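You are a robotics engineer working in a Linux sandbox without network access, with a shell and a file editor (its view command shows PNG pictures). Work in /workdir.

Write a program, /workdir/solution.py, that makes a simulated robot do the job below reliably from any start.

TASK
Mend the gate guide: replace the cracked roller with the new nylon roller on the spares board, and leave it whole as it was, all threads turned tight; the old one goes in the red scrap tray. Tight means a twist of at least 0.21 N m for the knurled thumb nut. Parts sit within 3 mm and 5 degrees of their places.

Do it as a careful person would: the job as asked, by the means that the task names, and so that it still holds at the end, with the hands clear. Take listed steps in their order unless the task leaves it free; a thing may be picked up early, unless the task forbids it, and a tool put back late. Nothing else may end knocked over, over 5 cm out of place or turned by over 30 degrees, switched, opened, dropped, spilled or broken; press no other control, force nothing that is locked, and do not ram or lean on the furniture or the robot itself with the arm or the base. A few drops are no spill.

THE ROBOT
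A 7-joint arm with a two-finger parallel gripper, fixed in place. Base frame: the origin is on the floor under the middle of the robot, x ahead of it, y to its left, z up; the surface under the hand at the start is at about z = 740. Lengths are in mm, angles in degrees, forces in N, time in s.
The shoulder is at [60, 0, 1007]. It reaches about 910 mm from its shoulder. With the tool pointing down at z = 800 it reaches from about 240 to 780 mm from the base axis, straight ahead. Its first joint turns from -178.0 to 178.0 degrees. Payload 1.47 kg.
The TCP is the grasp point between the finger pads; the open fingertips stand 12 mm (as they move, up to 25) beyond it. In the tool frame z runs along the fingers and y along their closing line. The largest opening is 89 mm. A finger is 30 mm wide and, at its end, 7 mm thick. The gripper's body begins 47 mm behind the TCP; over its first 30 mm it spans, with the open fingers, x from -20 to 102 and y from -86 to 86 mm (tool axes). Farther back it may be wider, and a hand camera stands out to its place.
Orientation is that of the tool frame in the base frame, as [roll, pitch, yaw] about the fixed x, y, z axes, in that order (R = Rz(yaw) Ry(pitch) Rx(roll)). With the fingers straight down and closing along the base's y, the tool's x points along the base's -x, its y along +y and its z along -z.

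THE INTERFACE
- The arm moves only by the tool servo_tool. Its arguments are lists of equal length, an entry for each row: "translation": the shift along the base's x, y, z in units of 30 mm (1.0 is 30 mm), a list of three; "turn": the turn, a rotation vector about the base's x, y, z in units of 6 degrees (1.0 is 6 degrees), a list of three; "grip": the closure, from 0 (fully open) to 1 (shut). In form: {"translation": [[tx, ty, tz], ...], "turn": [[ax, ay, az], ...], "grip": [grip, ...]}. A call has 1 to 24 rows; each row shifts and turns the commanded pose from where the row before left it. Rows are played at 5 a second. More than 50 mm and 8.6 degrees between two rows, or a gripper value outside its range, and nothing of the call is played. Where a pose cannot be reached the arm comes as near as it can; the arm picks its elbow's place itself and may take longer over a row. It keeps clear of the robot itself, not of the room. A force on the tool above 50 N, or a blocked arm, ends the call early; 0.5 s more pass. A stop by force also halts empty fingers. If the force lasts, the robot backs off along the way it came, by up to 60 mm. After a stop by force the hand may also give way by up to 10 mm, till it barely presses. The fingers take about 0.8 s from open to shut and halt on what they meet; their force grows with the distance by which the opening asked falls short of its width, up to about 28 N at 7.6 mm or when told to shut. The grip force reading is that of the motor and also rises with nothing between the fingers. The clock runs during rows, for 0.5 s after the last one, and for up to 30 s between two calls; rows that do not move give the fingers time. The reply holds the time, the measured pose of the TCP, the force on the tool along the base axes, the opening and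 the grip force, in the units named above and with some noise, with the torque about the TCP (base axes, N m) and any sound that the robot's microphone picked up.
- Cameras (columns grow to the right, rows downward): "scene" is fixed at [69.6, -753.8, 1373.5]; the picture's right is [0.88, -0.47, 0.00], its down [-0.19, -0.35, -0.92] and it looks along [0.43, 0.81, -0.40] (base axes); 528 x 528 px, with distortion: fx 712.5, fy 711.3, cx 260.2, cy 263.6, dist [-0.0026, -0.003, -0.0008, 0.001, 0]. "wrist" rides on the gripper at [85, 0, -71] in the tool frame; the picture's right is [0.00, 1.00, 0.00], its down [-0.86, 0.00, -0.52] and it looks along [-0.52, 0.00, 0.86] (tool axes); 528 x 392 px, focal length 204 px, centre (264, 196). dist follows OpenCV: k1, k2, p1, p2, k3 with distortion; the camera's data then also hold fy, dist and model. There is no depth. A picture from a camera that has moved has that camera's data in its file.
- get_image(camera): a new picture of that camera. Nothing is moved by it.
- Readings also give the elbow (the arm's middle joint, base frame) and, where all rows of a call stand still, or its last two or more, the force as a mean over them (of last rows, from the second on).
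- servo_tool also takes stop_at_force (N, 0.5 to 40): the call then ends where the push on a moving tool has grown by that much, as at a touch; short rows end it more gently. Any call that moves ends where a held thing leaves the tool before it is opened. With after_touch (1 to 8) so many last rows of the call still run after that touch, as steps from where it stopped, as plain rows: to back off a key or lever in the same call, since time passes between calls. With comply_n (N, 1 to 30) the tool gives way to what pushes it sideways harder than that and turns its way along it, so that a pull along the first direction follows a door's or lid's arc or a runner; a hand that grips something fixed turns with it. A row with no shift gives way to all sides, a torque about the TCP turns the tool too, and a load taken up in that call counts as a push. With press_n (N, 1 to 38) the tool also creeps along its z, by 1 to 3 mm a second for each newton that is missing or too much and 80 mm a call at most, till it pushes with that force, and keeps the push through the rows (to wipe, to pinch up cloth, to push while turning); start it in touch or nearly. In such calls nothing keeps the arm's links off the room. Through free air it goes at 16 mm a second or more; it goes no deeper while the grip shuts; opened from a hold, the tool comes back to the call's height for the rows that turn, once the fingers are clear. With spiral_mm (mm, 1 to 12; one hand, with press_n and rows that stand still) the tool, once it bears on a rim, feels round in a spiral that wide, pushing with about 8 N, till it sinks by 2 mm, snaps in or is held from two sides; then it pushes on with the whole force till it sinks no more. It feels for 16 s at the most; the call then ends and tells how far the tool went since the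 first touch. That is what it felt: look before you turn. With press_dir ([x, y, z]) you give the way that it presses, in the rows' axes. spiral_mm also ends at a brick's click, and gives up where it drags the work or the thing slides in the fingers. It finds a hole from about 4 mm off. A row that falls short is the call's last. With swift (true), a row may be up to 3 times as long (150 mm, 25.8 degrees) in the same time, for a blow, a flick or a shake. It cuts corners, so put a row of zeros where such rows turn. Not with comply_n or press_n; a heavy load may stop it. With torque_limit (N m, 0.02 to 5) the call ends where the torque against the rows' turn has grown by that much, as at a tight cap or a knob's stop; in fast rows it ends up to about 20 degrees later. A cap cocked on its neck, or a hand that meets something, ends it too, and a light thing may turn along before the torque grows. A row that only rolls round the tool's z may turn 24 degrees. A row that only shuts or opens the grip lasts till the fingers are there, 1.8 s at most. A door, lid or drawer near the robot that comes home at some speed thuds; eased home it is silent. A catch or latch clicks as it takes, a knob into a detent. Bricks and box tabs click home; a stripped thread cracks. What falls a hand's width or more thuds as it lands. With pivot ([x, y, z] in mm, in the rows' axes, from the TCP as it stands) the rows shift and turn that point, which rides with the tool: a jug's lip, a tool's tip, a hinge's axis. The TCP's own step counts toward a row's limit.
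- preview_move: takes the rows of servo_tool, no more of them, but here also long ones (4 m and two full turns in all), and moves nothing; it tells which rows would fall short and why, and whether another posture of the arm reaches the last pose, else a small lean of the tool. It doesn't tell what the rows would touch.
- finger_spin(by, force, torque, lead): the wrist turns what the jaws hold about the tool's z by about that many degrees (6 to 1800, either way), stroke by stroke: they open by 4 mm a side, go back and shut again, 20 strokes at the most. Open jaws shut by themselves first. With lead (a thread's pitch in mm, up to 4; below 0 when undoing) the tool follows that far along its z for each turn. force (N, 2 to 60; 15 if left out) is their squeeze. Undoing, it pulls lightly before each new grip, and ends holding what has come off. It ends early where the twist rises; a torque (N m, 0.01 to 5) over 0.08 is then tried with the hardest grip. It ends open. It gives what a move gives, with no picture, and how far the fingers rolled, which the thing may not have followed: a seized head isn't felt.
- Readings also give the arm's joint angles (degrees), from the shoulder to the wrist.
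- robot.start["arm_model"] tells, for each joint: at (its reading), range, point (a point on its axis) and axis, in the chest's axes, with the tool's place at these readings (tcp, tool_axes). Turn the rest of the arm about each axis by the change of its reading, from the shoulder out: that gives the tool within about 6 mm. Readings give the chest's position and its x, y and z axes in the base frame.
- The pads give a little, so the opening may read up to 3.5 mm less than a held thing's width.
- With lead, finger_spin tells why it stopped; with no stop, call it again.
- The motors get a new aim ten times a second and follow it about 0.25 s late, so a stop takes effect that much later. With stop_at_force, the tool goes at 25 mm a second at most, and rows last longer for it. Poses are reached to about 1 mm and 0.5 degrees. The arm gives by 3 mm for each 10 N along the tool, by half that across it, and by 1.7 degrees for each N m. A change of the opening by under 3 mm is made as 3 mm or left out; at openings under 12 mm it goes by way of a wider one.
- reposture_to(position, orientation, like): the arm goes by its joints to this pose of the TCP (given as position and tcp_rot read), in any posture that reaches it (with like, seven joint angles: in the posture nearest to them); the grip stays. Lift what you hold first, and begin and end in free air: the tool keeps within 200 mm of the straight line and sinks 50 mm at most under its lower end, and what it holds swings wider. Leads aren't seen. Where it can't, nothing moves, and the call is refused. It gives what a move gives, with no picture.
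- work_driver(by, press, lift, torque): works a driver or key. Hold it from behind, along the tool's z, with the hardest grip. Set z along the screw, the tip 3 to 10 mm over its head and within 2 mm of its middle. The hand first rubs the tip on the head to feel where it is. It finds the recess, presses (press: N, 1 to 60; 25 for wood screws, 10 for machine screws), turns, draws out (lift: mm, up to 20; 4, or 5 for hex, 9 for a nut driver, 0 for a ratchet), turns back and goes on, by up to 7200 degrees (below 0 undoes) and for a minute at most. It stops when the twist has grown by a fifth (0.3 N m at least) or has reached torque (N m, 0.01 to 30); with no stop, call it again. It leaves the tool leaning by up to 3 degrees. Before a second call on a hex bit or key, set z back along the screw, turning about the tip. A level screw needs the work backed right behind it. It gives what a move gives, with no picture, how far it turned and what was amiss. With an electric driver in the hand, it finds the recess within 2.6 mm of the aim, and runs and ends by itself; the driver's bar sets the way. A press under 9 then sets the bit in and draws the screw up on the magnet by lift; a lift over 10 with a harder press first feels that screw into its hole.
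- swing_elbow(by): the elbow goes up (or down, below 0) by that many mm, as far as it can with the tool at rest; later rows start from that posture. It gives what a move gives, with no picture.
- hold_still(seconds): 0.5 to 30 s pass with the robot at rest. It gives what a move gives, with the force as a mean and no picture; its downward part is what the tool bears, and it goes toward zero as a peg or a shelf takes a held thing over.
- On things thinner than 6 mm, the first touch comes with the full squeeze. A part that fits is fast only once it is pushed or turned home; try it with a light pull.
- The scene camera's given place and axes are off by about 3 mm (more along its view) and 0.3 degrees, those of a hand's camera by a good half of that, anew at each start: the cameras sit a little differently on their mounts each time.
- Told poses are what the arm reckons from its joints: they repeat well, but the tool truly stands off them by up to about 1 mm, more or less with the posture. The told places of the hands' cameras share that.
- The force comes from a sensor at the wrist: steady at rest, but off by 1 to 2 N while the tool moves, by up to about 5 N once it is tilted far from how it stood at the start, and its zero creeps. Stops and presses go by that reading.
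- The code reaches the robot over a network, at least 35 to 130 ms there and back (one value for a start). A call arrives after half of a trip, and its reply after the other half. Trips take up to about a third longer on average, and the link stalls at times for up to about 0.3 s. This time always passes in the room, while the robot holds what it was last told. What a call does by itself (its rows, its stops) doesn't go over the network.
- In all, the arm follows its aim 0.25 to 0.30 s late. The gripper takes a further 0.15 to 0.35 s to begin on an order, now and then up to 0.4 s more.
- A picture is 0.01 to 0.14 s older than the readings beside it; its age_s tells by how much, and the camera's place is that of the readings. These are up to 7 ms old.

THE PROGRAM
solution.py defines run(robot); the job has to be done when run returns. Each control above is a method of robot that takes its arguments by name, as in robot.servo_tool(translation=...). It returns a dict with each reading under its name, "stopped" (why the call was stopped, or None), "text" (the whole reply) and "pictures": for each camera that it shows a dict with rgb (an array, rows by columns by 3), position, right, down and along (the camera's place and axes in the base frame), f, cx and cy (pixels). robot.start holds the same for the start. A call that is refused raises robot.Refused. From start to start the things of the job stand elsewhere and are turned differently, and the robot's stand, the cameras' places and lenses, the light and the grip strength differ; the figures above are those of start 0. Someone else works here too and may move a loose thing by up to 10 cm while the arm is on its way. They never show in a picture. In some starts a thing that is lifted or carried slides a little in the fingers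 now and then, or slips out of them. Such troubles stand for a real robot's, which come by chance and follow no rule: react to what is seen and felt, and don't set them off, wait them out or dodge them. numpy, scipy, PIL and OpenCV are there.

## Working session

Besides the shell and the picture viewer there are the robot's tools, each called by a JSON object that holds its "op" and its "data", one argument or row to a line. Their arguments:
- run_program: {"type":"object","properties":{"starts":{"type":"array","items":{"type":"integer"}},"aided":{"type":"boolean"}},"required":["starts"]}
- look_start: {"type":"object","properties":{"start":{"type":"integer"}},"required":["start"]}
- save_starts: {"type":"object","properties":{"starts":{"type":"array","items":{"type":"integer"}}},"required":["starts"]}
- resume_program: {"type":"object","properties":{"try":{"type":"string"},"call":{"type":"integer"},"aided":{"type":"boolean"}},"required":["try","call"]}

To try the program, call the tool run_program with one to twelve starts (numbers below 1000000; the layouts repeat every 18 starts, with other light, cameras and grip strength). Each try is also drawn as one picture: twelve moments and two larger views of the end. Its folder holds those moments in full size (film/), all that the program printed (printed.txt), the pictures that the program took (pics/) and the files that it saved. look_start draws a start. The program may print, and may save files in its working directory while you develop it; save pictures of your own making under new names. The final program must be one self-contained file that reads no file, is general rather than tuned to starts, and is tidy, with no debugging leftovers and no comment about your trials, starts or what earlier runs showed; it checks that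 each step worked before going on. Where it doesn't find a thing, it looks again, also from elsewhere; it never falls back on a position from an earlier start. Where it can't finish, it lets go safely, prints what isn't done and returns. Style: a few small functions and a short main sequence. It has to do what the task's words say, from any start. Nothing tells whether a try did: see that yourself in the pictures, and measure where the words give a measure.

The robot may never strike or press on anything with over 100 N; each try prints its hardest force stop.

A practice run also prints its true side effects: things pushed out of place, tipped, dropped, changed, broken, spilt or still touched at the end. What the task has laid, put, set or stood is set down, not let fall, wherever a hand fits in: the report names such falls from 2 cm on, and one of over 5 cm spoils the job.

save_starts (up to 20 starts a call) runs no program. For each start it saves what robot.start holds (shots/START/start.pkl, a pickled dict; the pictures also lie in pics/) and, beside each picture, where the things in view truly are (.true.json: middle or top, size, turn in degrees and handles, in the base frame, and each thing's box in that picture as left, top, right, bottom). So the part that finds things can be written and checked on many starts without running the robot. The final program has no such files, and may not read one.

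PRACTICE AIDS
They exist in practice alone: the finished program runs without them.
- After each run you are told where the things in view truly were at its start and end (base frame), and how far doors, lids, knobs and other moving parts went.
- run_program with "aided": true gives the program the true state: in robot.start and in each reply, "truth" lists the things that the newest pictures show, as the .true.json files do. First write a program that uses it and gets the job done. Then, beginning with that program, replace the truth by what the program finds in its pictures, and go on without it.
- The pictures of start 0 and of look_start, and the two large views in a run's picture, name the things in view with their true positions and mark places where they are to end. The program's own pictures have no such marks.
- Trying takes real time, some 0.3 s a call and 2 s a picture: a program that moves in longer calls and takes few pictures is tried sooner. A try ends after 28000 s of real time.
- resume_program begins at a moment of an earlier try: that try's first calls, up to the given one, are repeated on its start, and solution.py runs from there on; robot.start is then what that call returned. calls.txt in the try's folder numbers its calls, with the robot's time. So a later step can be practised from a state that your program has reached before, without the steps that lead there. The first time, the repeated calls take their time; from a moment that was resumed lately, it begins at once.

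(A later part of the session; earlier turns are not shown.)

```bash
cd /workdir && cat src/1_head.py src/2_vision.py
```

```text
"""Mend the gate guide: swap its cracked roller for the new one and screw it together again.

Everything is found with the wrist camera, by fitting the outlines of simple solids to its
pictures. Lengths are in mm, angles in degrees. The pose of a thing or of the hand is the array
[x, y, z, yaw, tilt]: yaw is a heading, and tilt leans the thing's axis (or the fingers) that way.
"""
import itertools
import math

import cv2
import numpy as np
from scipy import ndimage
from scipy.optimize import least_squares
from scipy.spatial.transform import Rotation

TABLE = 740.0
STUD_TIP = TABLE + 98
NUT_RISE = 7.0                         # from a tight nut up to one that rests on the first thread
PITCH = 1.25
TIGHT = 0.3                            # N m, with a margin over the 0.21 asked for
CLOSE_LOOK = TABLE + 155               # TCP height for pictures of the guide
SURVEY = TABLE + 330                   # TCP height at which the hand clears the placard
SHOULDER = np.array([60.0, 0.0, 1007.0])
CAMERA = np.array([85.0, 0.0, -71.0])  # in the tool frame
FULL_OPENING = 89.0
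LEAN_BACK, LEAN_OUT = -28, 62          # as far as the hand can lean when it is down at the table
TRIES = 5
UP = np.array([0.0, 0.0, 1.0])
X, Y, Z, YAW, TILT = range(5)


class Mishap(Exception):
    """A step didn't work, and is worth another try."""


# ---------------------------------------------------------------- geometry

def wrap(angle, period=360):
    return (angle + period / 2) % period - period / 2


def heading(yaw):
    return np.array([math.cos(math.radians(yaw)), math.sin(math.radians(yaw)), 0.0])


def bearing(point):
    return math.degrees(math.atan2(point[Y] - SHOULDER[Y], point[X] - SHOULDER[X]))


def gap(a, b):
    """Level distance between two points or poses."""
    return math.hypot(a[X] - b[X], a[Y] - b[Y])


def pose_of(point, z, yaw=0.0, tilt=0.0):
    return np.array([point[X], point[Y], z, yaw, tilt], float)


def shifted(pose, shift):
    return pose + np.r_[shift, 0.0, 0.0]


def thing_axes(pose):
    return Rotation.from_euler("ZY", pose[3:], degrees=True).as_matrix()


def tool_axes(pose):
    return thing_axes(pose * [1, 1, 1, 1, -1]) * [1, -1, -1]


def placed(points, pose):
    return points @ thing_axes(pose).T + pose[:3]


def hand_pose(point, offset, yaw, lean=0.0):
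    """The hand's pose that brings a place in the tool frame to a point."""
    pose = pose_of(point, point[Z], bearing(point) + wrap(yaw - bearing(point)), lean)
    return shifted(pose, -tool_axes(pose) @ offset)


def corners(low, high):
    return np.array(list(itertools.product(*zip(low, high))), float)


def block(*size, step=1000):
    """Points all through a block."""
    return np.array(list(itertools.product(*(np.linspace(-s / 2, s / 2, math.ceil(s / step) + 1) for s in size))))


def cylinder(diameter, height, step=1000):
    """Rings of points round a cylinder."""
    return np.array([heading(a) * diameter / 2 + z for a in range(0, 360, 12) for z in block(0, 0, height, step=step)])


def grid(middle, half, z, step=4):
    """A level square of points, rows along x."""
    x, y = np.mgrid[-half:half + 1:step, -half:half + 1:step]
    return np.dstack([x + middle[X], y + middle[Y], np.full(x.shape, z)])


def fingertip(opening):
    """How far the fingertips stand beyond the TCP: the fingers swing on 55 mm links."""
    return math.sqrt(55 ** 2 - (opening / 2 - 9) ** 2) - 30


def hand_boxes(opening):
    """Boxes (low, high) in the tool frame: fingers and knuckles, then body, camera and wrist."""
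    y, tip = opening / 2, fingertip(opening)
    right = [((-15, y, -10), (15, y + 9, tip)), ((-18, y - 3, -47), (18, y + 26, -10))]
    left = [((lo[X], -hi[Y], lo[Z]), (hi[X], -lo[Y], hi[Z])) for lo, hi in right]
    return np.array(right + left + [((-24, -y - 42, -80), (30, y + 42, -47)), ((30, -24, -130), (103, 24, -47)),
                                    ((-56, -58, -215), (56, 58, -80)), ((-118, -70, -290), (56, 70, -215))], float)


def over_table(pose, boxes):
    """The TCP height at which the boxes would touch the table."""
    rise = tool_axes(pose)[Z]
    return TABLE - (boxes * rise).min(axis=1).sum(axis=1).min()


def over_things(pose, boxes, points, margin):
    """The TCP height down to which the boxes, coming from above, keep a margin from the points."""
    axes = tool_axes(pose)
    local = (points - [pose[X], pose[Y], 0]) @ axes
    ends = (local[:, None, None] - (boxes + [[-margin], [margin]])) / (axes[Z] + 1e-9)
    top, bottom = ends.max(axis=2).min(axis=2), ends.min(axis=2).max(axis=2)
    return top[top > bottom].max(initial=TABLE)


def reachable(pose):
    """Whether the wrist, 247 behind the TCP and 76 to the shoulder's side, has room and reach."""
    along = tool_axes(pose)[:, Z]
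    flange = pose[:3] - 247 * along - SHOULDER
    axial = flange @ along
    radial = np.linalg.norm(flange - axial * along)
    return (math.hypot(axial, radial - 76) < 640 and gap(flange, (0, 0)) > 230
            and abs(pose[YAW] - bearing(pose)) < 155)


class Thing:
    """A block (length, width, height) or a cylinder (diameter, height), with its pose once known."""

    def __init__(self, name, colour, size, outline=None, seat=None, collar=0.0, finger_room=1.5):
        self.name, self.colour, self.round = name, colour, len(size) == 2
        self.length, self.width, self.height = size[0], size[-2], size[-1]
        solid = cylinder if self.round else block
        self.body = solid(*size, step=8)
        self.outline = solid(*size) if outline is None else outline     # what shows, inside the chamfers
        self.seat = seat                                # its middle, along the guide and over the table
        self.collar = collar                            # how far it reaches below the body
        self.foot = self.height / 2 + collar
        self.finger_room = finger_room                  # the fingers stay so far above its foot
        self.mounted, self.pose = False, None
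        self.mirage = 0.0                               # how far above its seat it shows when it is on it

    def covers(self, point, margin=0.0):
        """Whether a point lies over or under this block."""
        along, across, _ = np.abs((point[:3] - self.pose[:3]) @ thing_axes(self.pose))
        return along < self.length / 2 - margin and across < self.width / 2 - margin

    def depth(self, pose):
        """How far its lowest point lies below its middle."""
        cos, sin = heading(pose[TILT])[:2]
        return max(self.height / 2 * abs(cos) + self.length / 2 * abs(sin), self.foot * cos)


# ---------------------------------------------------------------- pictures

def ramp(values, zero, one):
    return np.clip((values - zero) / (one - zero), 0, 1)


def blur(image, sigma):
    return cv2.GaussianBlur(image, (0, 0), sigma)


def sample(image, pixels):
    return ndimage.map_coordinates(image, [pixels[..., 1], pixels[..., 0]], order=1)


class Camera:
    """What is learnt about the wrist camera: the table's colour in it, and how it is mounted."""

    def __init__(self, start):
        self.mount = np.zeros(6)        # shift (mm) and turn (degrees) in its own axes
        self.wood = np.ones(3)
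        data = start["pictures"]["wrist"]
        picture = Picture(self, data, start["gripper_width"])
        pixels = picture.project(grid(start["position"], 150, TABLE, 6))
        column, row = pixels[sample(picture.visible, pixels) > 0.9].round().astype(int).T
        colours = blur(data["rgb"].astype(np.float32), 1.5)[row, column] + 1
        colours /= colours.mean(axis=1, keepdims=True)
        for spread in (1.0, 0.08, 0.05):
            self.wood = np.median(colours[np.abs(colours - self.wood).max(axis=1) < spread], axis=0)


class Picture:
    """A wrist picture, with its colours taken relative to the table's."""

    def __init__(self, camera, data, opening):
        self.camera = camera
        self.place = np.array(data["position"], float)
        self.axes = np.column_stack([data["right"], data["down"], data["along"]])
        self.focal = np.array([data["f"], data.get("fy", data["f"])])
        self.centre = np.array([data["cx"], data["cy"]], float)
        rgb = data["rgb"].astype(np.float32)
        if data.get("dist") is not None:
            matrix = np.array([[self.focal[0], 0, data["cx"]], [0, self.focal[1], data["cy"]], [0, 0, 1]])
            rgb = cv2.undistort(rgb, matrix, np.array(data["dist"], float))
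        self.visible = np.ones(rgb.shape[:2], np.float32)
        self.visible[int(self.centre[1] + 0.5 * self.focal[1]):] = 0
        from_tool = self.axes @ [[0, 1, 0], [-0.856, 0, -0.518], [-0.518, 0, 0.856]]
        for low, high in hand_boxes(opening)[:4]:
            self.hide((corners(low, high) - CAMERA) @ from_tool.T + self.place)
        self.read_colours(rgb / camera.wood.astype(np.float32))

    def read_colours(self, rgb):
        """Soft masks for each colour, and edge images that are free of wood grain and shadows."""
        red, green, blue = cv2.split(blur(rgb, 0.7))
        light = (red + green + blue) / 3
        warm, olive, yellow = (blur(channel, 0.8) / (blur(light, 0.8) + 5) for channel in
                               (red - blue, 2 * green - red - blue, green - blue))
        wood = (np.abs(blur(warm, 2)) < 0.12) & (np.abs(blur(olive, 3)) < 0.04) & (self.visible > 0)
        level = np.median(light[wood]) if wood.sum() > 2000 else np.median(light)
        grey, brass = ramp(warm, -0.12, -0.22), ramp(yellow, 0.2, 0.35) * ramp(olive, -0.05, 0.1)
        glare = ramp(light, 185, 215) * cv2.dilate(blur(brass, 1), np.ones((17, 17)))
        self.masks = {"wood": wood.astype(np.float32), "grey": grey, "brass": np.maximum(brass, glare),
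                      "white": grey * ramp(light / level, 1.0, 1.3), "red": ramp(olive, -0.2, -0.4),
                      "olive": ramp(blur(olive, 1), 0.04, 0.1) * (1 - brass)}
        scale = 0.5 * (level + light)
        self.edges = {"grey": (blue - red) / level, "white": (blue - red) / level,
                      "brass": np.maximum(0.5 * (green - blue) / scale, 0.2 * ramp(light / level, 1.4, 2.6)),
                      "red": 0.5 * (red - green) / scale, "olive": 2 * blur(olive, 0.8)}
        shade = np.log(rgb.mean(axis=2, dtype=float) + 10)
        self.details = [blur(shade, size) - blur(shade, 4 * size) for size in (2.5, 1)]

    def project(self, points, mount=None):
        mount = self.camera.mount if mount is None else mount
        turn = Rotation.from_rotvec(mount[3:], degrees=True).as_matrix()
        local = ((points - self.place) @ self.axes - mount[:3]) @ turn
        return local[..., :2] / np.maximum(local[..., 2:], 1.0) * self.focal + self.centre

    def hide(self, points):
        """Leaves out what these points cover, with a rim round it."""
        hull = cv2.convexHull(self.project(points).clip(-5000, 5000).astype(np.int32))
        cv2.fillConvexPoly(self.visible, hull, 0)
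        cv2.polylines(self.visible, [hull], True, 0, 8)

    def seen(self, colour, points):
        """How much each of these points shows the colour; 0 where it can't be seen."""
        return sample(self.masks[colour] * self.visible, self.project(points))

    def trace(self, solid, colour, pose, reach):
        """Points on a convex solid's outline, their outward normals in the picture, the pixels of
        the edges found within reach of them, and how far off these are (NaN where there is none)."""
        pixels = self.project(placed(solid, pose))
        hull = cv2.convexHull(pixels.astype(np.float32), returnPoints=False).ravel()
        hull = np.r_[hull, hull[0]]
        sides = np.diff(pixels[hull], axis=0)
        ends = np.r_[0, np.cumsum(np.linalg.norm(sides, axis=1))]
        steps = np.arange(0.5, ends[-1], max(2.0, ends[-1] / 250))
        points = np.column_stack([np.interp(steps, ends, solid[hull, k]) for k in range(3)])
        normals = sides[np.searchsorted(ends, steps) - 1][:, ::-1] * [1, -1]
        normals /= np.linalg.norm(normals, axis=1, keepdims=True)
        at = self.project(placed(points, pose))
        offsets = np.arange(-reach - 1.5, reach + 1.6, 0.5)
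        lines = at[:, None] + normals[:, None] * offsets[:, None]
        clear = sample(self.visible, lines).min(axis=1) > 0.9
        along = normals[:, None, ::-1] * [1, -1]
        profile = sum(sample(self.edges[colour], lines + k * along) for k in (-1, 0, 1)) / 3
        drop, offsets = profile[:, :-4] - profile[:, 4:], offsets[2:-2]
        best = np.argmax(drop[:, 1:-1], axis=1) + 1
        before, peak, after = (drop[np.arange(len(drop)), best + k] for k in (-1, 0, 1))
        off = offsets[best] + 0.25 * (after - before) / np.maximum(2 * peak - before - after, 1e-6)
        off[(peak < 0.035) | (peak < np.maximum(before, after))] = np.nan
        return points[clear], normals[clear], (at + normals * off[:, None])[clear], off[clear]


def fit(pictures, solids, pose, free, reaches=(8, 4, 2, 2), calibrate=False):
    """Moves the free entries of a pose (and, to calibrate, the camera's mount) till the outlines of
    the solids (points, colour) lie on edges. Gives the pose and the share of the outline that does."""
    camera, pose, free = pictures[0].camera, np.array(pose, float), list(free)
    likely = np.array([1.7, 1.7, 3.0, 0.2, 0.2, 0.2])

    def trace(reach):
        return [(picture, *picture.trace(*solid, pose, reach)) for picture in pictures for solid in solids]

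    def misses(values, traces):
        trial = pose.copy()
        trial[free] = values[:len(free)]
        mount = values[len(free):] if calibrate else None
        rows = [np.nan_to_num(((picture.project(placed(points, trial), mount) - edges) * normals).sum(axis=1))
                for picture, points, normals, edges, _ in traces]
        if not calibrate:                               # glare swells an outline all round
            rows = [row - 0.8 * row.sum() / max(len(row), 1) for row in rows]
        rows.append(0.02 * (trial - pose))
        return np.concatenate(rows + ([np.tile(0.15 * mount / likely, 20)] if calibrate else []))

    for reach in reaches:
        values = least_squares(misses, np.r_[pose[free], camera.mount if calibrate else []], args=(trace(reach),),
                               loss="cauchy", f_scale=reach / 4, max_nfev=8).x
        pose[free] = values[:len(free)]
        if calibrate:
            camera.mount = values[len(free):]
    off = np.concatenate([traced[-1] for traced in trace(3)])
    return pose, np.nan_to_num(np.exp(-0.5 * off ** 2)).sum() / max(len(off), 20 * len(pictures))


def fit_thing(pictures, thing, pose, free, reaches=(8, 4, 2, 2)):
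    return fit(pictures, [(thing.outline, thing.colour)], pose, free, reaches)


def track(picture, points, details, pose):
    """Shifts and turns a level pose till its points show the details that they showed before.
    Gives the pose and how alike they then are."""
    def seen(values, image):
        return sample(image, picture.project(placed(points, pose_of(values, pose[Z], values[2]))))

    values = pose[[X, Y, YAW]]
    for image, detail in zip(picture.details, details):
        values = least_squares(lambda step: seen(values + step, image) - detail, np.zeros(3),
                               loss="cauchy", f_scale=0.05, max_nfev=12).x + values
    return pose_of(values, pose[Z], values[2]), np.corrcoef(seen(values, image), detail)[0, 1]


def patches(pictures, thing, middle, half, heights, least):
    """Poses, best first, at which all the pictures show a patch of the thing's colour and size."""
    x, y, _ = grid((0, 0), 4 * int(thing.length / 8 + 7), 0).transpose(2, 0, 1)
    guesses, scores = list(itertools.product(heights, [0] if thing.round else range(0, 180, 6))), []
    for height, group in itertools.groupby(guesses, key=lambda guess: guess[0]):
        points = grid(middle, half, height)
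        colour = np.min([picture.seen(thing.colour, points) for picture in pictures], axis=0)
        for u, v, _ in (heading(yaw) for _, yaw in group):
            out = (np.hypot(x, y) - thing.width / 2 if thing.round else
                   np.maximum(np.abs(x * u + y * v) - thing.length / 2, np.abs(y * u - x * v) - thing.width / 2))
            inside, around = out < 0, (out > min(thing.width / 5, 10)) & (out < 24)
            scores.append(cv2.filter2D(colour, -1, inside / inside.sum() - around / around.sum()))
    score, which, found = np.max(scores, axis=0), np.argmax(scores, axis=0), []
    while score.max() > least and len(found) < 4:
        cell = np.unravel_index(score.argmax(), score.shape)
        found.append(pose_of(points[cell], *guesses[which[cell]]))
        score[np.linalg.norm(points - points[cell], axis=2) < max(30, thing.length / 2)] = 0
    return found


def recognise(pictures, part, guesses):
    """The pose near one of the guesses, standing or fallen, that fits the pictures; or None."""
    turns = [(0, 0)] + [(yaw, 90) for yaw in range(0, 180, 30) if part.round]
    best, best_quality = None, 0.45
    for guess, (yaw, tilt), height in itertools.product(guesses, turns, ((), (Z,))):
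        free = (X, Y) if part.round and not tilt else (X, Y, YAW)
        pose = pose_of(guess, guess[Z] - part.foot, guess[YAW] + yaw, tilt)
        pose, _ = fit_thing(pictures, part, shifted(pose, part.depth(pose) * UP), free + height, (7, 4))
        pose, quality = fit_thing(pictures, part, pose, (*free, Z), (3, 3, 2))
        quality -= 0.05 * bool(tilt)
        if quality > best_quality and placed(part.outline, pose)[:, Z].min() > TABLE - 3:
            best, best_quality = pose, quality
    if best is not None and part.collar and best[TILT]:
        collar = cylinder(8, 0) - (part.foot - 2) * UP
        return max(best, best * [1, 1, 1, 1, -1],
                   key=lambda pose: sum(picture.seen(part.colour, placed(collar, pose)).sum() for picture in pictures))
    return best


def find_placard(picture, guide):
    """The middle and the turn of the leaning placard, from its lower edge behind the guide; or None."""
    points = grid(guide, 600, TABLE)
    white = (picture.seen("white", points) > 0.5) & ((points - guide[:3]) @ heading(bearing(guide)) > -40)
    white = ndimage.binary_opening(ndimage.binary_fill_holes(white), iterations=8)
    if not white.any():
        return None
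    labels = ndimage.label(white)[0]
    nearest = labels[white][np.linalg.norm(points[white] - guide[:3], axis=1).argmin()]
    hull = cv2.approxPolyDP(cv2.convexHull(points[labels == nearest][:, :2].astype(np.float32)), 6, True)[:, 0]
    sides = [(a, b) for a, b in zip(hull, np.roll(hull, -1, axis=0)) if gap(a, b) > 200]
    if not sides:
        return None
    a, b = min(sides, key=lambda side: gap(sum(side) / 2, guide))
    yaw = math.degrees(math.atan2(*(b - a)[::-1])) + 90
    return shifted(pose_of((a + b) / 2, TABLE + 132, yaw, 27), 67 * heading(yaw))
```

```bash
cd /workdir && cat src/3_arm.py src/4_bench.py
```

```text
# ---------------------------------------------------------------- the arm

class Arm:
    """Moves the hand on from the pose that it measures, and keeps track of the part that it holds."""

    def __init__(self, robot):
        self.robot, self.held = robot, None
        self.offset, self.slant = None, None        # the part's middle in the tool frame; its tilt plus the lean
        self.note(robot.start)
        self.asked = self.opening

    def note(self, reply):
        """Takes in a reply; gives why the call was stopped, or an empty text."""
        self.joints, self.opening = reply["joint angles"], reply["gripper_width"]
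        self.axes = Rotation.from_euler("xyz", reply["tcp_rot"], degrees=True).as_matrix()
        position, (x, y, z) = reply["position"], self.axes.T
        yaw = bearing(position) + wrap(math.degrees(math.atan2(y[X], -y[Y])) - bearing(position))
        if abs(yaw - bearing(position) + self.joints[6]) > 270:
            yaw -= math.copysign(360, self.joints[6])
        self.pose = pose_of(position, position[Z], yaw, math.degrees(math.atan2(x[Z], -z[Z])))
        if self.held:
            self.held.pose = self.carried(self.pose)
            if abs(self.opening - self.held.width) > 4:
                self.held = None
                raise Mishap("the fingers don't hold it")
        return reply["stopped"] or ""

    def carried(self, pose):
        """The held part's pose with the hand at this pose."""
        return np.r_[pose[:3] + tool_axes(pose) @ self.offset, pose[YAW], self.slant - pose[TILT]]

    def rows(self, poses):
        turns = Rotation.from_matrix([self.axes] + [tool_axes(pose) for pose in poses])
        return {"translation": (np.diff([self.pose, *poses], axis=0)[:, :3] / 30).tolist(),
                "turn": ((turns[1:] * turns[:-1].inv()).as_rotvec(degrees=True) / 6).tolist(),
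                "grip": [float(np.clip(1 - self.asked / FULL_OPENING, 0, 1))] * len(poses)}

    def can_reach(self, pose):
        return "fall short" not in self.robot.preview_move(**self.rows(np.linspace(self.pose, pose, 13)[1:]))["text"]

    def follow(self, path, speed, **options):
        """Goes through the poses in straight lines; tells whether the stop force, if any, was met."""
        poses = []
        for start, end in zip([self.pose, *path], path):
            count = max(np.linalg.norm((end - start)[:3]) * 5 / speed, np.linalg.norm((end - start)[3:]) / 8, 1)
            poses += list(np.linspace(start, end, math.ceil(count - 1e-6) + 1)[1:])
        rows = self.rows(poses)
        for first in range(0, len(poses), 24):
            stopped = self.note(self.robot.servo_tool(**{k: v[first:first + 24] for k, v in rows.items()}, **options))
            if stopped and not (options and "force on the tool changed" in stopped):
                raise Mishap(f"the arm was stopped: {stopped}")
            if stopped:
                return True
        return False

    def settle(self, pose):
        """Goes to a pose close by, and works off what the joints' friction leaves of the way."""
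        for near in np.arange(0.4, 0.8, 0.05):
            if gap(self.pose, pose) < near and np.abs(self.pose - pose).max() < 1:
                return
            self.follow([pose, pose], 40)

    def feel(self, pose, force, speed=15):
        """Goes to a pose slowly; tells whether it touched something on the way."""
        return self.follow([pose], speed, stop_at_force=force)

    def lift(self, height):
        """Goes straight up; lets go of a part that doesn't come along freely."""
        if not self.held:
            self.follow([shifted(self.pose, height * UP)], 100)
        elif self.feel(shifted(self.pose, height * UP), 9, 25):
            self.open(self.held.width + 16)
            raise Mishap("it is caught")

    def open(self, opening):
        self.held, self.asked = None, opening
        self.note(self.robot.servo_tool(translation=[[0, 0, 0]], turn=[[0, 0, 0]], grip=[1 - opening / FULL_OPENING]))

    def grip(self, part, tilt=0.0):
        self.open(0)
        self.hold(part, tilt)

    def hold(self, part, tilt=0.0):
        """Takes it that the shut fingers have the part, if the opening agrees."""
        if abs(self.opening - part.width) > 3:
            raise Mishap(f"the fingers shut to {self.opening} mm")
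        self.offset = (part.pose[:3] - self.pose[:3]) @ self.axes * [1, 0, 1]
        self.held, self.asked, self.slant = part, 0, tilt + self.pose[TILT]

    def spin(self, turn, torque):
        """Screws the nut between the fingers down (turn 1) or up (-1); gives why that stopped."""
        self.held = None
        stopped = self.note(self.robot.finger_spin(by=1800 * turn, lead=PITCH * turn, force=25, torque=torque))
        self.asked = self.opening
        return stopped

    def straighten(self):
        """Brings the elbow back over the line from the shoulder to the hand, if the arm can."""
        turn = Rotation.from_matrix(self.axes).as_euler("xyz", degrees=True).tolist()
        like = [bearing(self.pose), -15, 0, 110, 0, 85, bearing(self.pose) - self.pose[YAW]]
        try:
            self.note(self.robot.reposture_to(position=self.pose[:3].tolist(), orientation=turn, like=like))
        except self.robot.Refused:
            print("the arm keeps its posture")

    def picture(self, camera):
        self.note(self.robot.hold_still(seconds=0.5))
        return Picture(camera, self.robot.get_image(camera="wrist")["pictures"]["wrist"], self.opening)


# ---------------------------------------------------------------- the bench

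def make_roller(name, colour, along):
    return Thing(name, colour, (40, 40), cylinder(39.5, 38.5), (along, 46), finger_room=18)


def make_spacer(along):
    return Thing("spacer", "brass", (24, 12), cylinder(23, 9), (along, 72))


def make_nut(along):
    return Thing("thumb nut", "brass", (30, 10), cylinder(28.5, 7.1), (along, 98), collar=6, finger_room=4)


class Bench:
    """Knows where the things are, looks for them, and takes the hand about among them."""

    def __init__(self, robot):
        self.arm, self.camera = Arm(robot), Camera(robot.start)
        self.guide = Thing("guide", "grey", (190, 100, 12), block(187.4, 98.5, 0) + 4.5 * UP)
        self.tray = Thing("tray", "red", (150, 130, 35))
        self.tray.body = self.tray.body[(np.abs(self.tray.body[:, :2]) > (68, 58)).any(axis=1)]
        self.placard = Thing("placard", "white", (0, 460, 297))
        self.bridge = Thing("bridge", "grey", (136, 32, 8), block(135.4, 32.3, 0) + 3.4 * UP, (0, 83))
        self.nuts = [make_nut(45), make_nut(-45)]
        self.old, self.spacer = make_roller("cracked roller", "olive", 45), make_spacer(45)
        self.new = make_roller("new roller", "white", 45)
        self.sound = [make_roller("sound roller", "white", -45), make_spacer(-45)]
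        studs = [Thing("stud", "grey", (12, 86), seat=(along, 55)) for along in (45, -45)]
        self.things = [self.bridge, *self.nuts, self.old, self.spacer, *self.sound, *studs]
        for part in self.things:
            part.mounted = True
        self.things += [self.guide, self.tray, self.placard, self.new]
        self.spots = None                               # points on the table, with the free room round each
        self.marks = None                               # points on the guide's plate, with the details they show

    def seat_of(self, part):
        along, height = part.seat
        return pose_of(self.guide.pose[:3] + along * heading(self.guide.pose[YAW]), TABLE + height, self.guide.pose[YAW])

    def set_guide(self, pose):
        self.guide.pose = pose
        for part in self.things:
            if part.mounted:
                part.pose = self.seat_of(part)

    def others(self, *but):
        return [thing for thing in self.things if thing.pose is not None and thing not in but]

    def obstacles(self, *but):
        return np.vstack([np.zeros((0, 3))] + [placed(thing.body, thing.pose) for thing in self.others(*but)])

    def go(self, goal, opening=FULL_OPENING):
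        """Takes the hand over whatever is in the way to a pose, or as low over it as is clear.
        A held part is carried low, so that it would not fall far."""
        arm, part = self.arm, self.arm.held
        width = part.width if part else max(opening, arm.opening)
        between = np.array([(-15, -width / 2, -47), (15, width / 2, fingertip(min(opening, arm.opening)))])
        if part:
            local = (placed(np.vstack([part.body, [-part.foot * UP]]), part.pose) - arm.pose[:3]) @ arm.axes
            between = np.array([local.min(axis=0), local.max(axis=0)])
        boxes, points = np.vstack([hand_boxes(width), [between]]), self.obstacles(part)
        steps = max(gap(goal, arm.pose) / 10, np.linalg.norm((goal - arm.pose)[3:]) / 4, 1)
        path = np.linspace(arm.pose, goal, 2 * math.ceil(steps / 2) + 1)
        clear = np.array([max(over_table(pose, boxes) + 22, over_things(pose, boxes, points, 10)) for pose in path])
        end = pose_of(goal, max(goal[Z], clear[-1]), *goal[3:])
        path[:, Z] = np.maximum(ndimage.maximum_filter1d(clear, 5), TABLE if part else path[:, Z])
        if path[0, Z] > arm.pose[Z] + 2:
            arm.lift(path[0, Z] - arm.pose[Z])
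        arm.asked = 0 if part else opening
        arm.follow([*path[2::2], end], 110 if part else 200)

    def picture(self, *hidden):
        picture = self.arm.picture(self.camera)
        for thing in hidden:
            picture.hide(placed(thing.outline, thing.pose))
        return picture

    def overview(self, point, height, *hidden):
        """A picture straight down, from as nearly over the point as the arm reaches."""
        yaw = bearing(point)
        self.go(pose_of(SHOULDER + np.clip(gap(point, SHOULDER) - 40, 380, 680) * heading(yaw), height, yaw, 30))
        return self.picture(*hidden)

    def survey(self):
        """Finds the guide, the camera's true mount, the cracked roller, the placard and the free table."""
        self.arm.follow([pose_of(self.arm.pose, max(SURVEY, self.arm.pose[Z]), *self.arm.pose[3:])], 150)
        whole = [(self.guide.outline, "grey")] + [(part.outline + (part.seat[0], 0, part.seat[1] - 6), part.colour)
                                                  for part in (*self.nuts, self.bridge)]
        self.find_guide(whole)
        above = self.overview(self.guide.pose, SURVEY)
        self.placard.pose = find_placard(above, self.guide.pose)
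        pictures = []
        for turn in (-135, -45, 45, 135):
            self.go(pose_of(self.guide.pose, CLOSE_LOOK + 25, bearing(self.guide.pose) + turn))
            pictures.append(self.picture())
        pose, quality = fit(pictures, whole, self.guide.pose, (X, Y, YAW), (10, 6, 3, 2, 2), calibrate=True)
        if quality < 0.5:
            raise Mishap("the guide doesn't show clearly")
        self.set_guide(fit(pictures, whole[1:3], pose, (X, Y, YAW), (2, 2))[0])
        self.map_table([above, *pictures])
        self.tell_rollers_apart(pictures)
        self.learn_plate()
        for nut in self.nuts:
            nut.mirage += self.rise_of(nut)

    def find_guide(self, whole):
        start = bearing(self.arm.pose)
        for turn in (0, 40, 80, -40, -80):
            point = SHOULDER + 520 * heading(np.clip(start + turn, -150, 150))
            picture = self.overview(point, SURVEY)
            for guess in patches([picture], self.guide, point, 560, [TABLE + 6], 0.4):
                guess[YAW] = bearing(guess) + wrap(guess[YAW] - bearing(guess), 180)
                pose, quality = fit([picture], whole[:3], guess, (X, Y, YAW))
                brass = [picture.seen("brass", placed(nut, pose)).mean() for nut, _ in whole[1:3]]
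                if quality > 0.4 and max(brass) > 0.25:
                    return self.set_guide(pose)
        raise Mishap("the guide isn't to be seen")

    def map_table(self, pictures):
        points = grid(self.guide.pose, 400, TABLE)
        wood = np.max([picture.seen("wood", points) for picture in pictures], axis=0) > 0.5
        room = 4 * ndimage.distance_transform_edt(np.pad(ndimage.binary_closing(wood, iterations=2), 1))[1:-1, 1:-1]
        self.spots = np.column_stack([points[::4, ::4].reshape(-1, 3), room[::4, ::4].ravel()])

    def tell_rollers_apart(self, pictures):
        """The cracked roller is the discoloured one."""
        for picture in pictures:
            for part in (self.bridge, *self.nuts):
                picture.hide(placed(part.body, part.pose))
        old, sound = (sum((picture.seen("olive", points) - picture.seen("white", points)).mean() for picture in pictures)
                      for points in (placed(part.body * 0.8, part.pose) for part in (self.old, self.sound[0])))
        if abs(old - sound) < 0.1:
            raise Mishap("it doesn't show which roller is cracked")
        if old < sound:
            for part in (self.old, self.new, self.spacer, *self.sound):
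                part.seat = (-part.seat[0], part.seat[1])
            self.set_guide(self.guide.pose)

    def close_look(self, *hidden):
        """A picture from the one place over the guide that all its measures are taken from."""
        if max(abs(self.arm.joints[2]), abs(self.arm.joints[4])) > 70:
            self.go(pose_of(SHOULDER + 400 * heading(bearing(self.guide.pose)), SURVEY, self.guide.pose[YAW]))
            self.arm.straighten()
        self.go(pose_of(self.guide.pose, CLOSE_LOOK, self.guide.pose[YAW]))
        picture = self.picture(*hidden)
        return picture, *fit_thing([picture], self.guide, self.guide.pose, (X, Y, YAW), (10, 5, 2, 2))

    def learn_plate(self):
        """Notes the look of the guide's plate, which from then on stands for the studs."""
        picture, pose, quality = self.close_look(*(part for part in self.things if part.mounted))
        if quality < 0.45 or gap(pose, self.guide.pose) > 4:
            raise Mishap("the guide has moved")
        points = block(self.guide.length + 6, self.guide.width + 6, 0, step=1.5) + self.guide.height / 2 * UP
        pixels = picture.project(placed(points, self.guide.pose))
        clear = sample(picture.visible, pixels) > 0.9
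        self.marks = points[clear], [sample(image, pixels[clear]) for image in picture.details]

    def look_at_guide(self):
        """Measures the guide's place anew, as it is loose and shifts while it is worked on."""
        for _ in range(TRIES):
            picture, pose, _ = self.close_look()
            pose, likeness = max((track(picture, *self.marks, guess) for guess in (pose, self.guide.pose)),
                                 key=lambda result: result[1])
            if likeness > 0.55:
                near = gap(pose, self.guide.pose) < 8
                self.set_guide(pose)
                if near:
                    return picture
                continue
            picture = self.overview(self.guide.pose, SURVEY)
            for guess in patches([picture], self.guide, self.guide.pose, 280, [TABLE + 6], 0.4)[:1]:
                guess[YAW] = self.guide.pose[YAW] + wrap(guess[YAW] - self.guide.pose[YAW], 180)
                self.set_guide(fit_thing([picture], self.guide, guess, (X, Y, YAW))[0])
        raise Mishap("the guide isn't to be seen")

    def rise_of(self, part):
        """How far above its seat a part shows on its stud."""
        picture = self.look_at_guide()
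        seat = self.seat_of(part)
        part.pose, quality = max((fit_thing([picture], part, shifted(seat, rise * UP), (Z,), (4, 2, 2)) for rise in (0, 4, 8)),
                                 key=lambda result: result[1])
        colour = picture.seen(part.colour, placed(part.outline * 0.8, part.pose)).mean()
        if quality < 0.4 or colour < 0.4 or not self.seated(part):
            part.pose, part.mounted = seat, False
            self.find(part)
        if not part.mounted:
            raise Mishap("it isn't on its stud")
        return part.pose[Z] - seat[Z] - part.mirage

    def seated(self, part):
        seat = self.seat_of(part)
        return gap(part.pose, seat) < 4 and -6 < part.pose[Z] - seat[Z] < (12 if part.collar else 6)

    def find_tray(self):
        start = self.guide.pose if self.tray.pose is None else self.tray.pose
        for aside in (0, 250, -250):
            point = start[:3] + aside * heading(bearing(start) + 90)
            picture = self.overview(point, SURVEY)
            for guess in patches([picture], self.tray, point, 480, [TABLE + 17.5], 0.5):
                pose, quality = max((fit_thing([picture], self.tray, guess + (0, 0, 0, turn, 0), (X, Y, YAW))
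                                     for turn in (0, 90)), key=lambda result: result[1])
                if quality > 0.35:
                    self.tray.pose = pose
                    return
        raise Mishap("the scrap tray isn't to be seen")

    def find(self, part):
        """Finds a part: near where it was last, or else by looking over the bench."""
        alike = [thing for thing in self.others(part) if thing.name != "stud" and
                 (thing.colour == part.colour or (part.colour, thing.colour) == ("grey", "white"))]
        if part.pose is not None and self.examine(part, part.pose, alike):
            return
        middle, out = self.guide.pose[:3], bearing(self.guide.pose)
        places = [(0, 0, 0), (-150, 0, 100), (-100, 280, 100), (-100, -280, 100), (100, 280, 0), (100, -280, 0),
                  (-100, 520, 0), (-100, -520, 0)]
        for ahead, aside, lower in places:
            point = middle + ahead * heading(out) + aside * heading(out + 90)
            picture = self.overview(point, SURVEY - lower, *alike)
            for guess in patches([picture], part, point, 520, [TABLE + part.foot + 5], 0.2):
                if not self.by_the_wall(guess) and self.examine(part, guess, alike):
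                    return
        raise Mishap("it isn't to be seen")

    def by_the_wall(self, point):
        placard = self.placard.pose
        return placard is not None and (point - placard)[:3] @ heading(placard[YAW]) > 50

    def at_rest(self, part, pose):
        """The pose seen, set onto the guide's plate, the tray's floor, the spares board or the table."""
        if self.guide.covers(pose) or self.tray.covers(pose):
            floor = TABLE + (12 if self.guide.covers(pose) else 4)
        else:
            floor = TABLE + (15 if pose[Z] - part.depth(pose) > TABLE + 7 else 0)
        if part.collar and not pose[TILT] and pose[Z] < floor + part.foot - 2:
            pose[TILT] = 180
        if abs(floor + part.depth(pose) - pose[Z]) < 6:
            pose[Z] = floor + part.depth(pose)
        if not part.round:
            pose[YAW] = part.pose[YAW] + wrap(pose[YAW] - part.pose[YAW], 180)
        return pose

    def examine(self, part, near, hidden, again=True):
        """Looks for a part from two sides of a place, and notes its pose if it is there.
        One that shows some way off is measured again from over it."""
        point, out = pose_of(near, TABLE + 25)[:3], bearing(near)
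        boxes, points = hand_boxes(FULL_OPENING), self.obstacles(part)
        for lean, turn, back in itertools.product((15, 30, 45, 55), (0, 45, -45), (105, 150)):
            views = [hand_pose(point, (10, side, back), out + turn, lean) for side in (-60, 60)]
            if all(reachable(view) and over_things(view, boxes, points, 12) < view[Z] + 20 for view in views):
                break
        else:
            return False
        pictures = []
        for view in views:
            self.go(view)
            pictures.append(self.picture(*hidden))
        heights = TABLE + part.foot + np.array([0, 12, 26, 45, 66, 80, 94])
        pose = recognise(pictures, part, patches(pictures, part, point, 160, heights, 0.15)[:2] + [near])
        if pose is None:
            return False
        part.pose = self.at_rest(part, pose)
        part.mounted = self.seated(part)
        return gap(pose, near) < 30 or not again or self.examine(part, pose, hidden, False)
```

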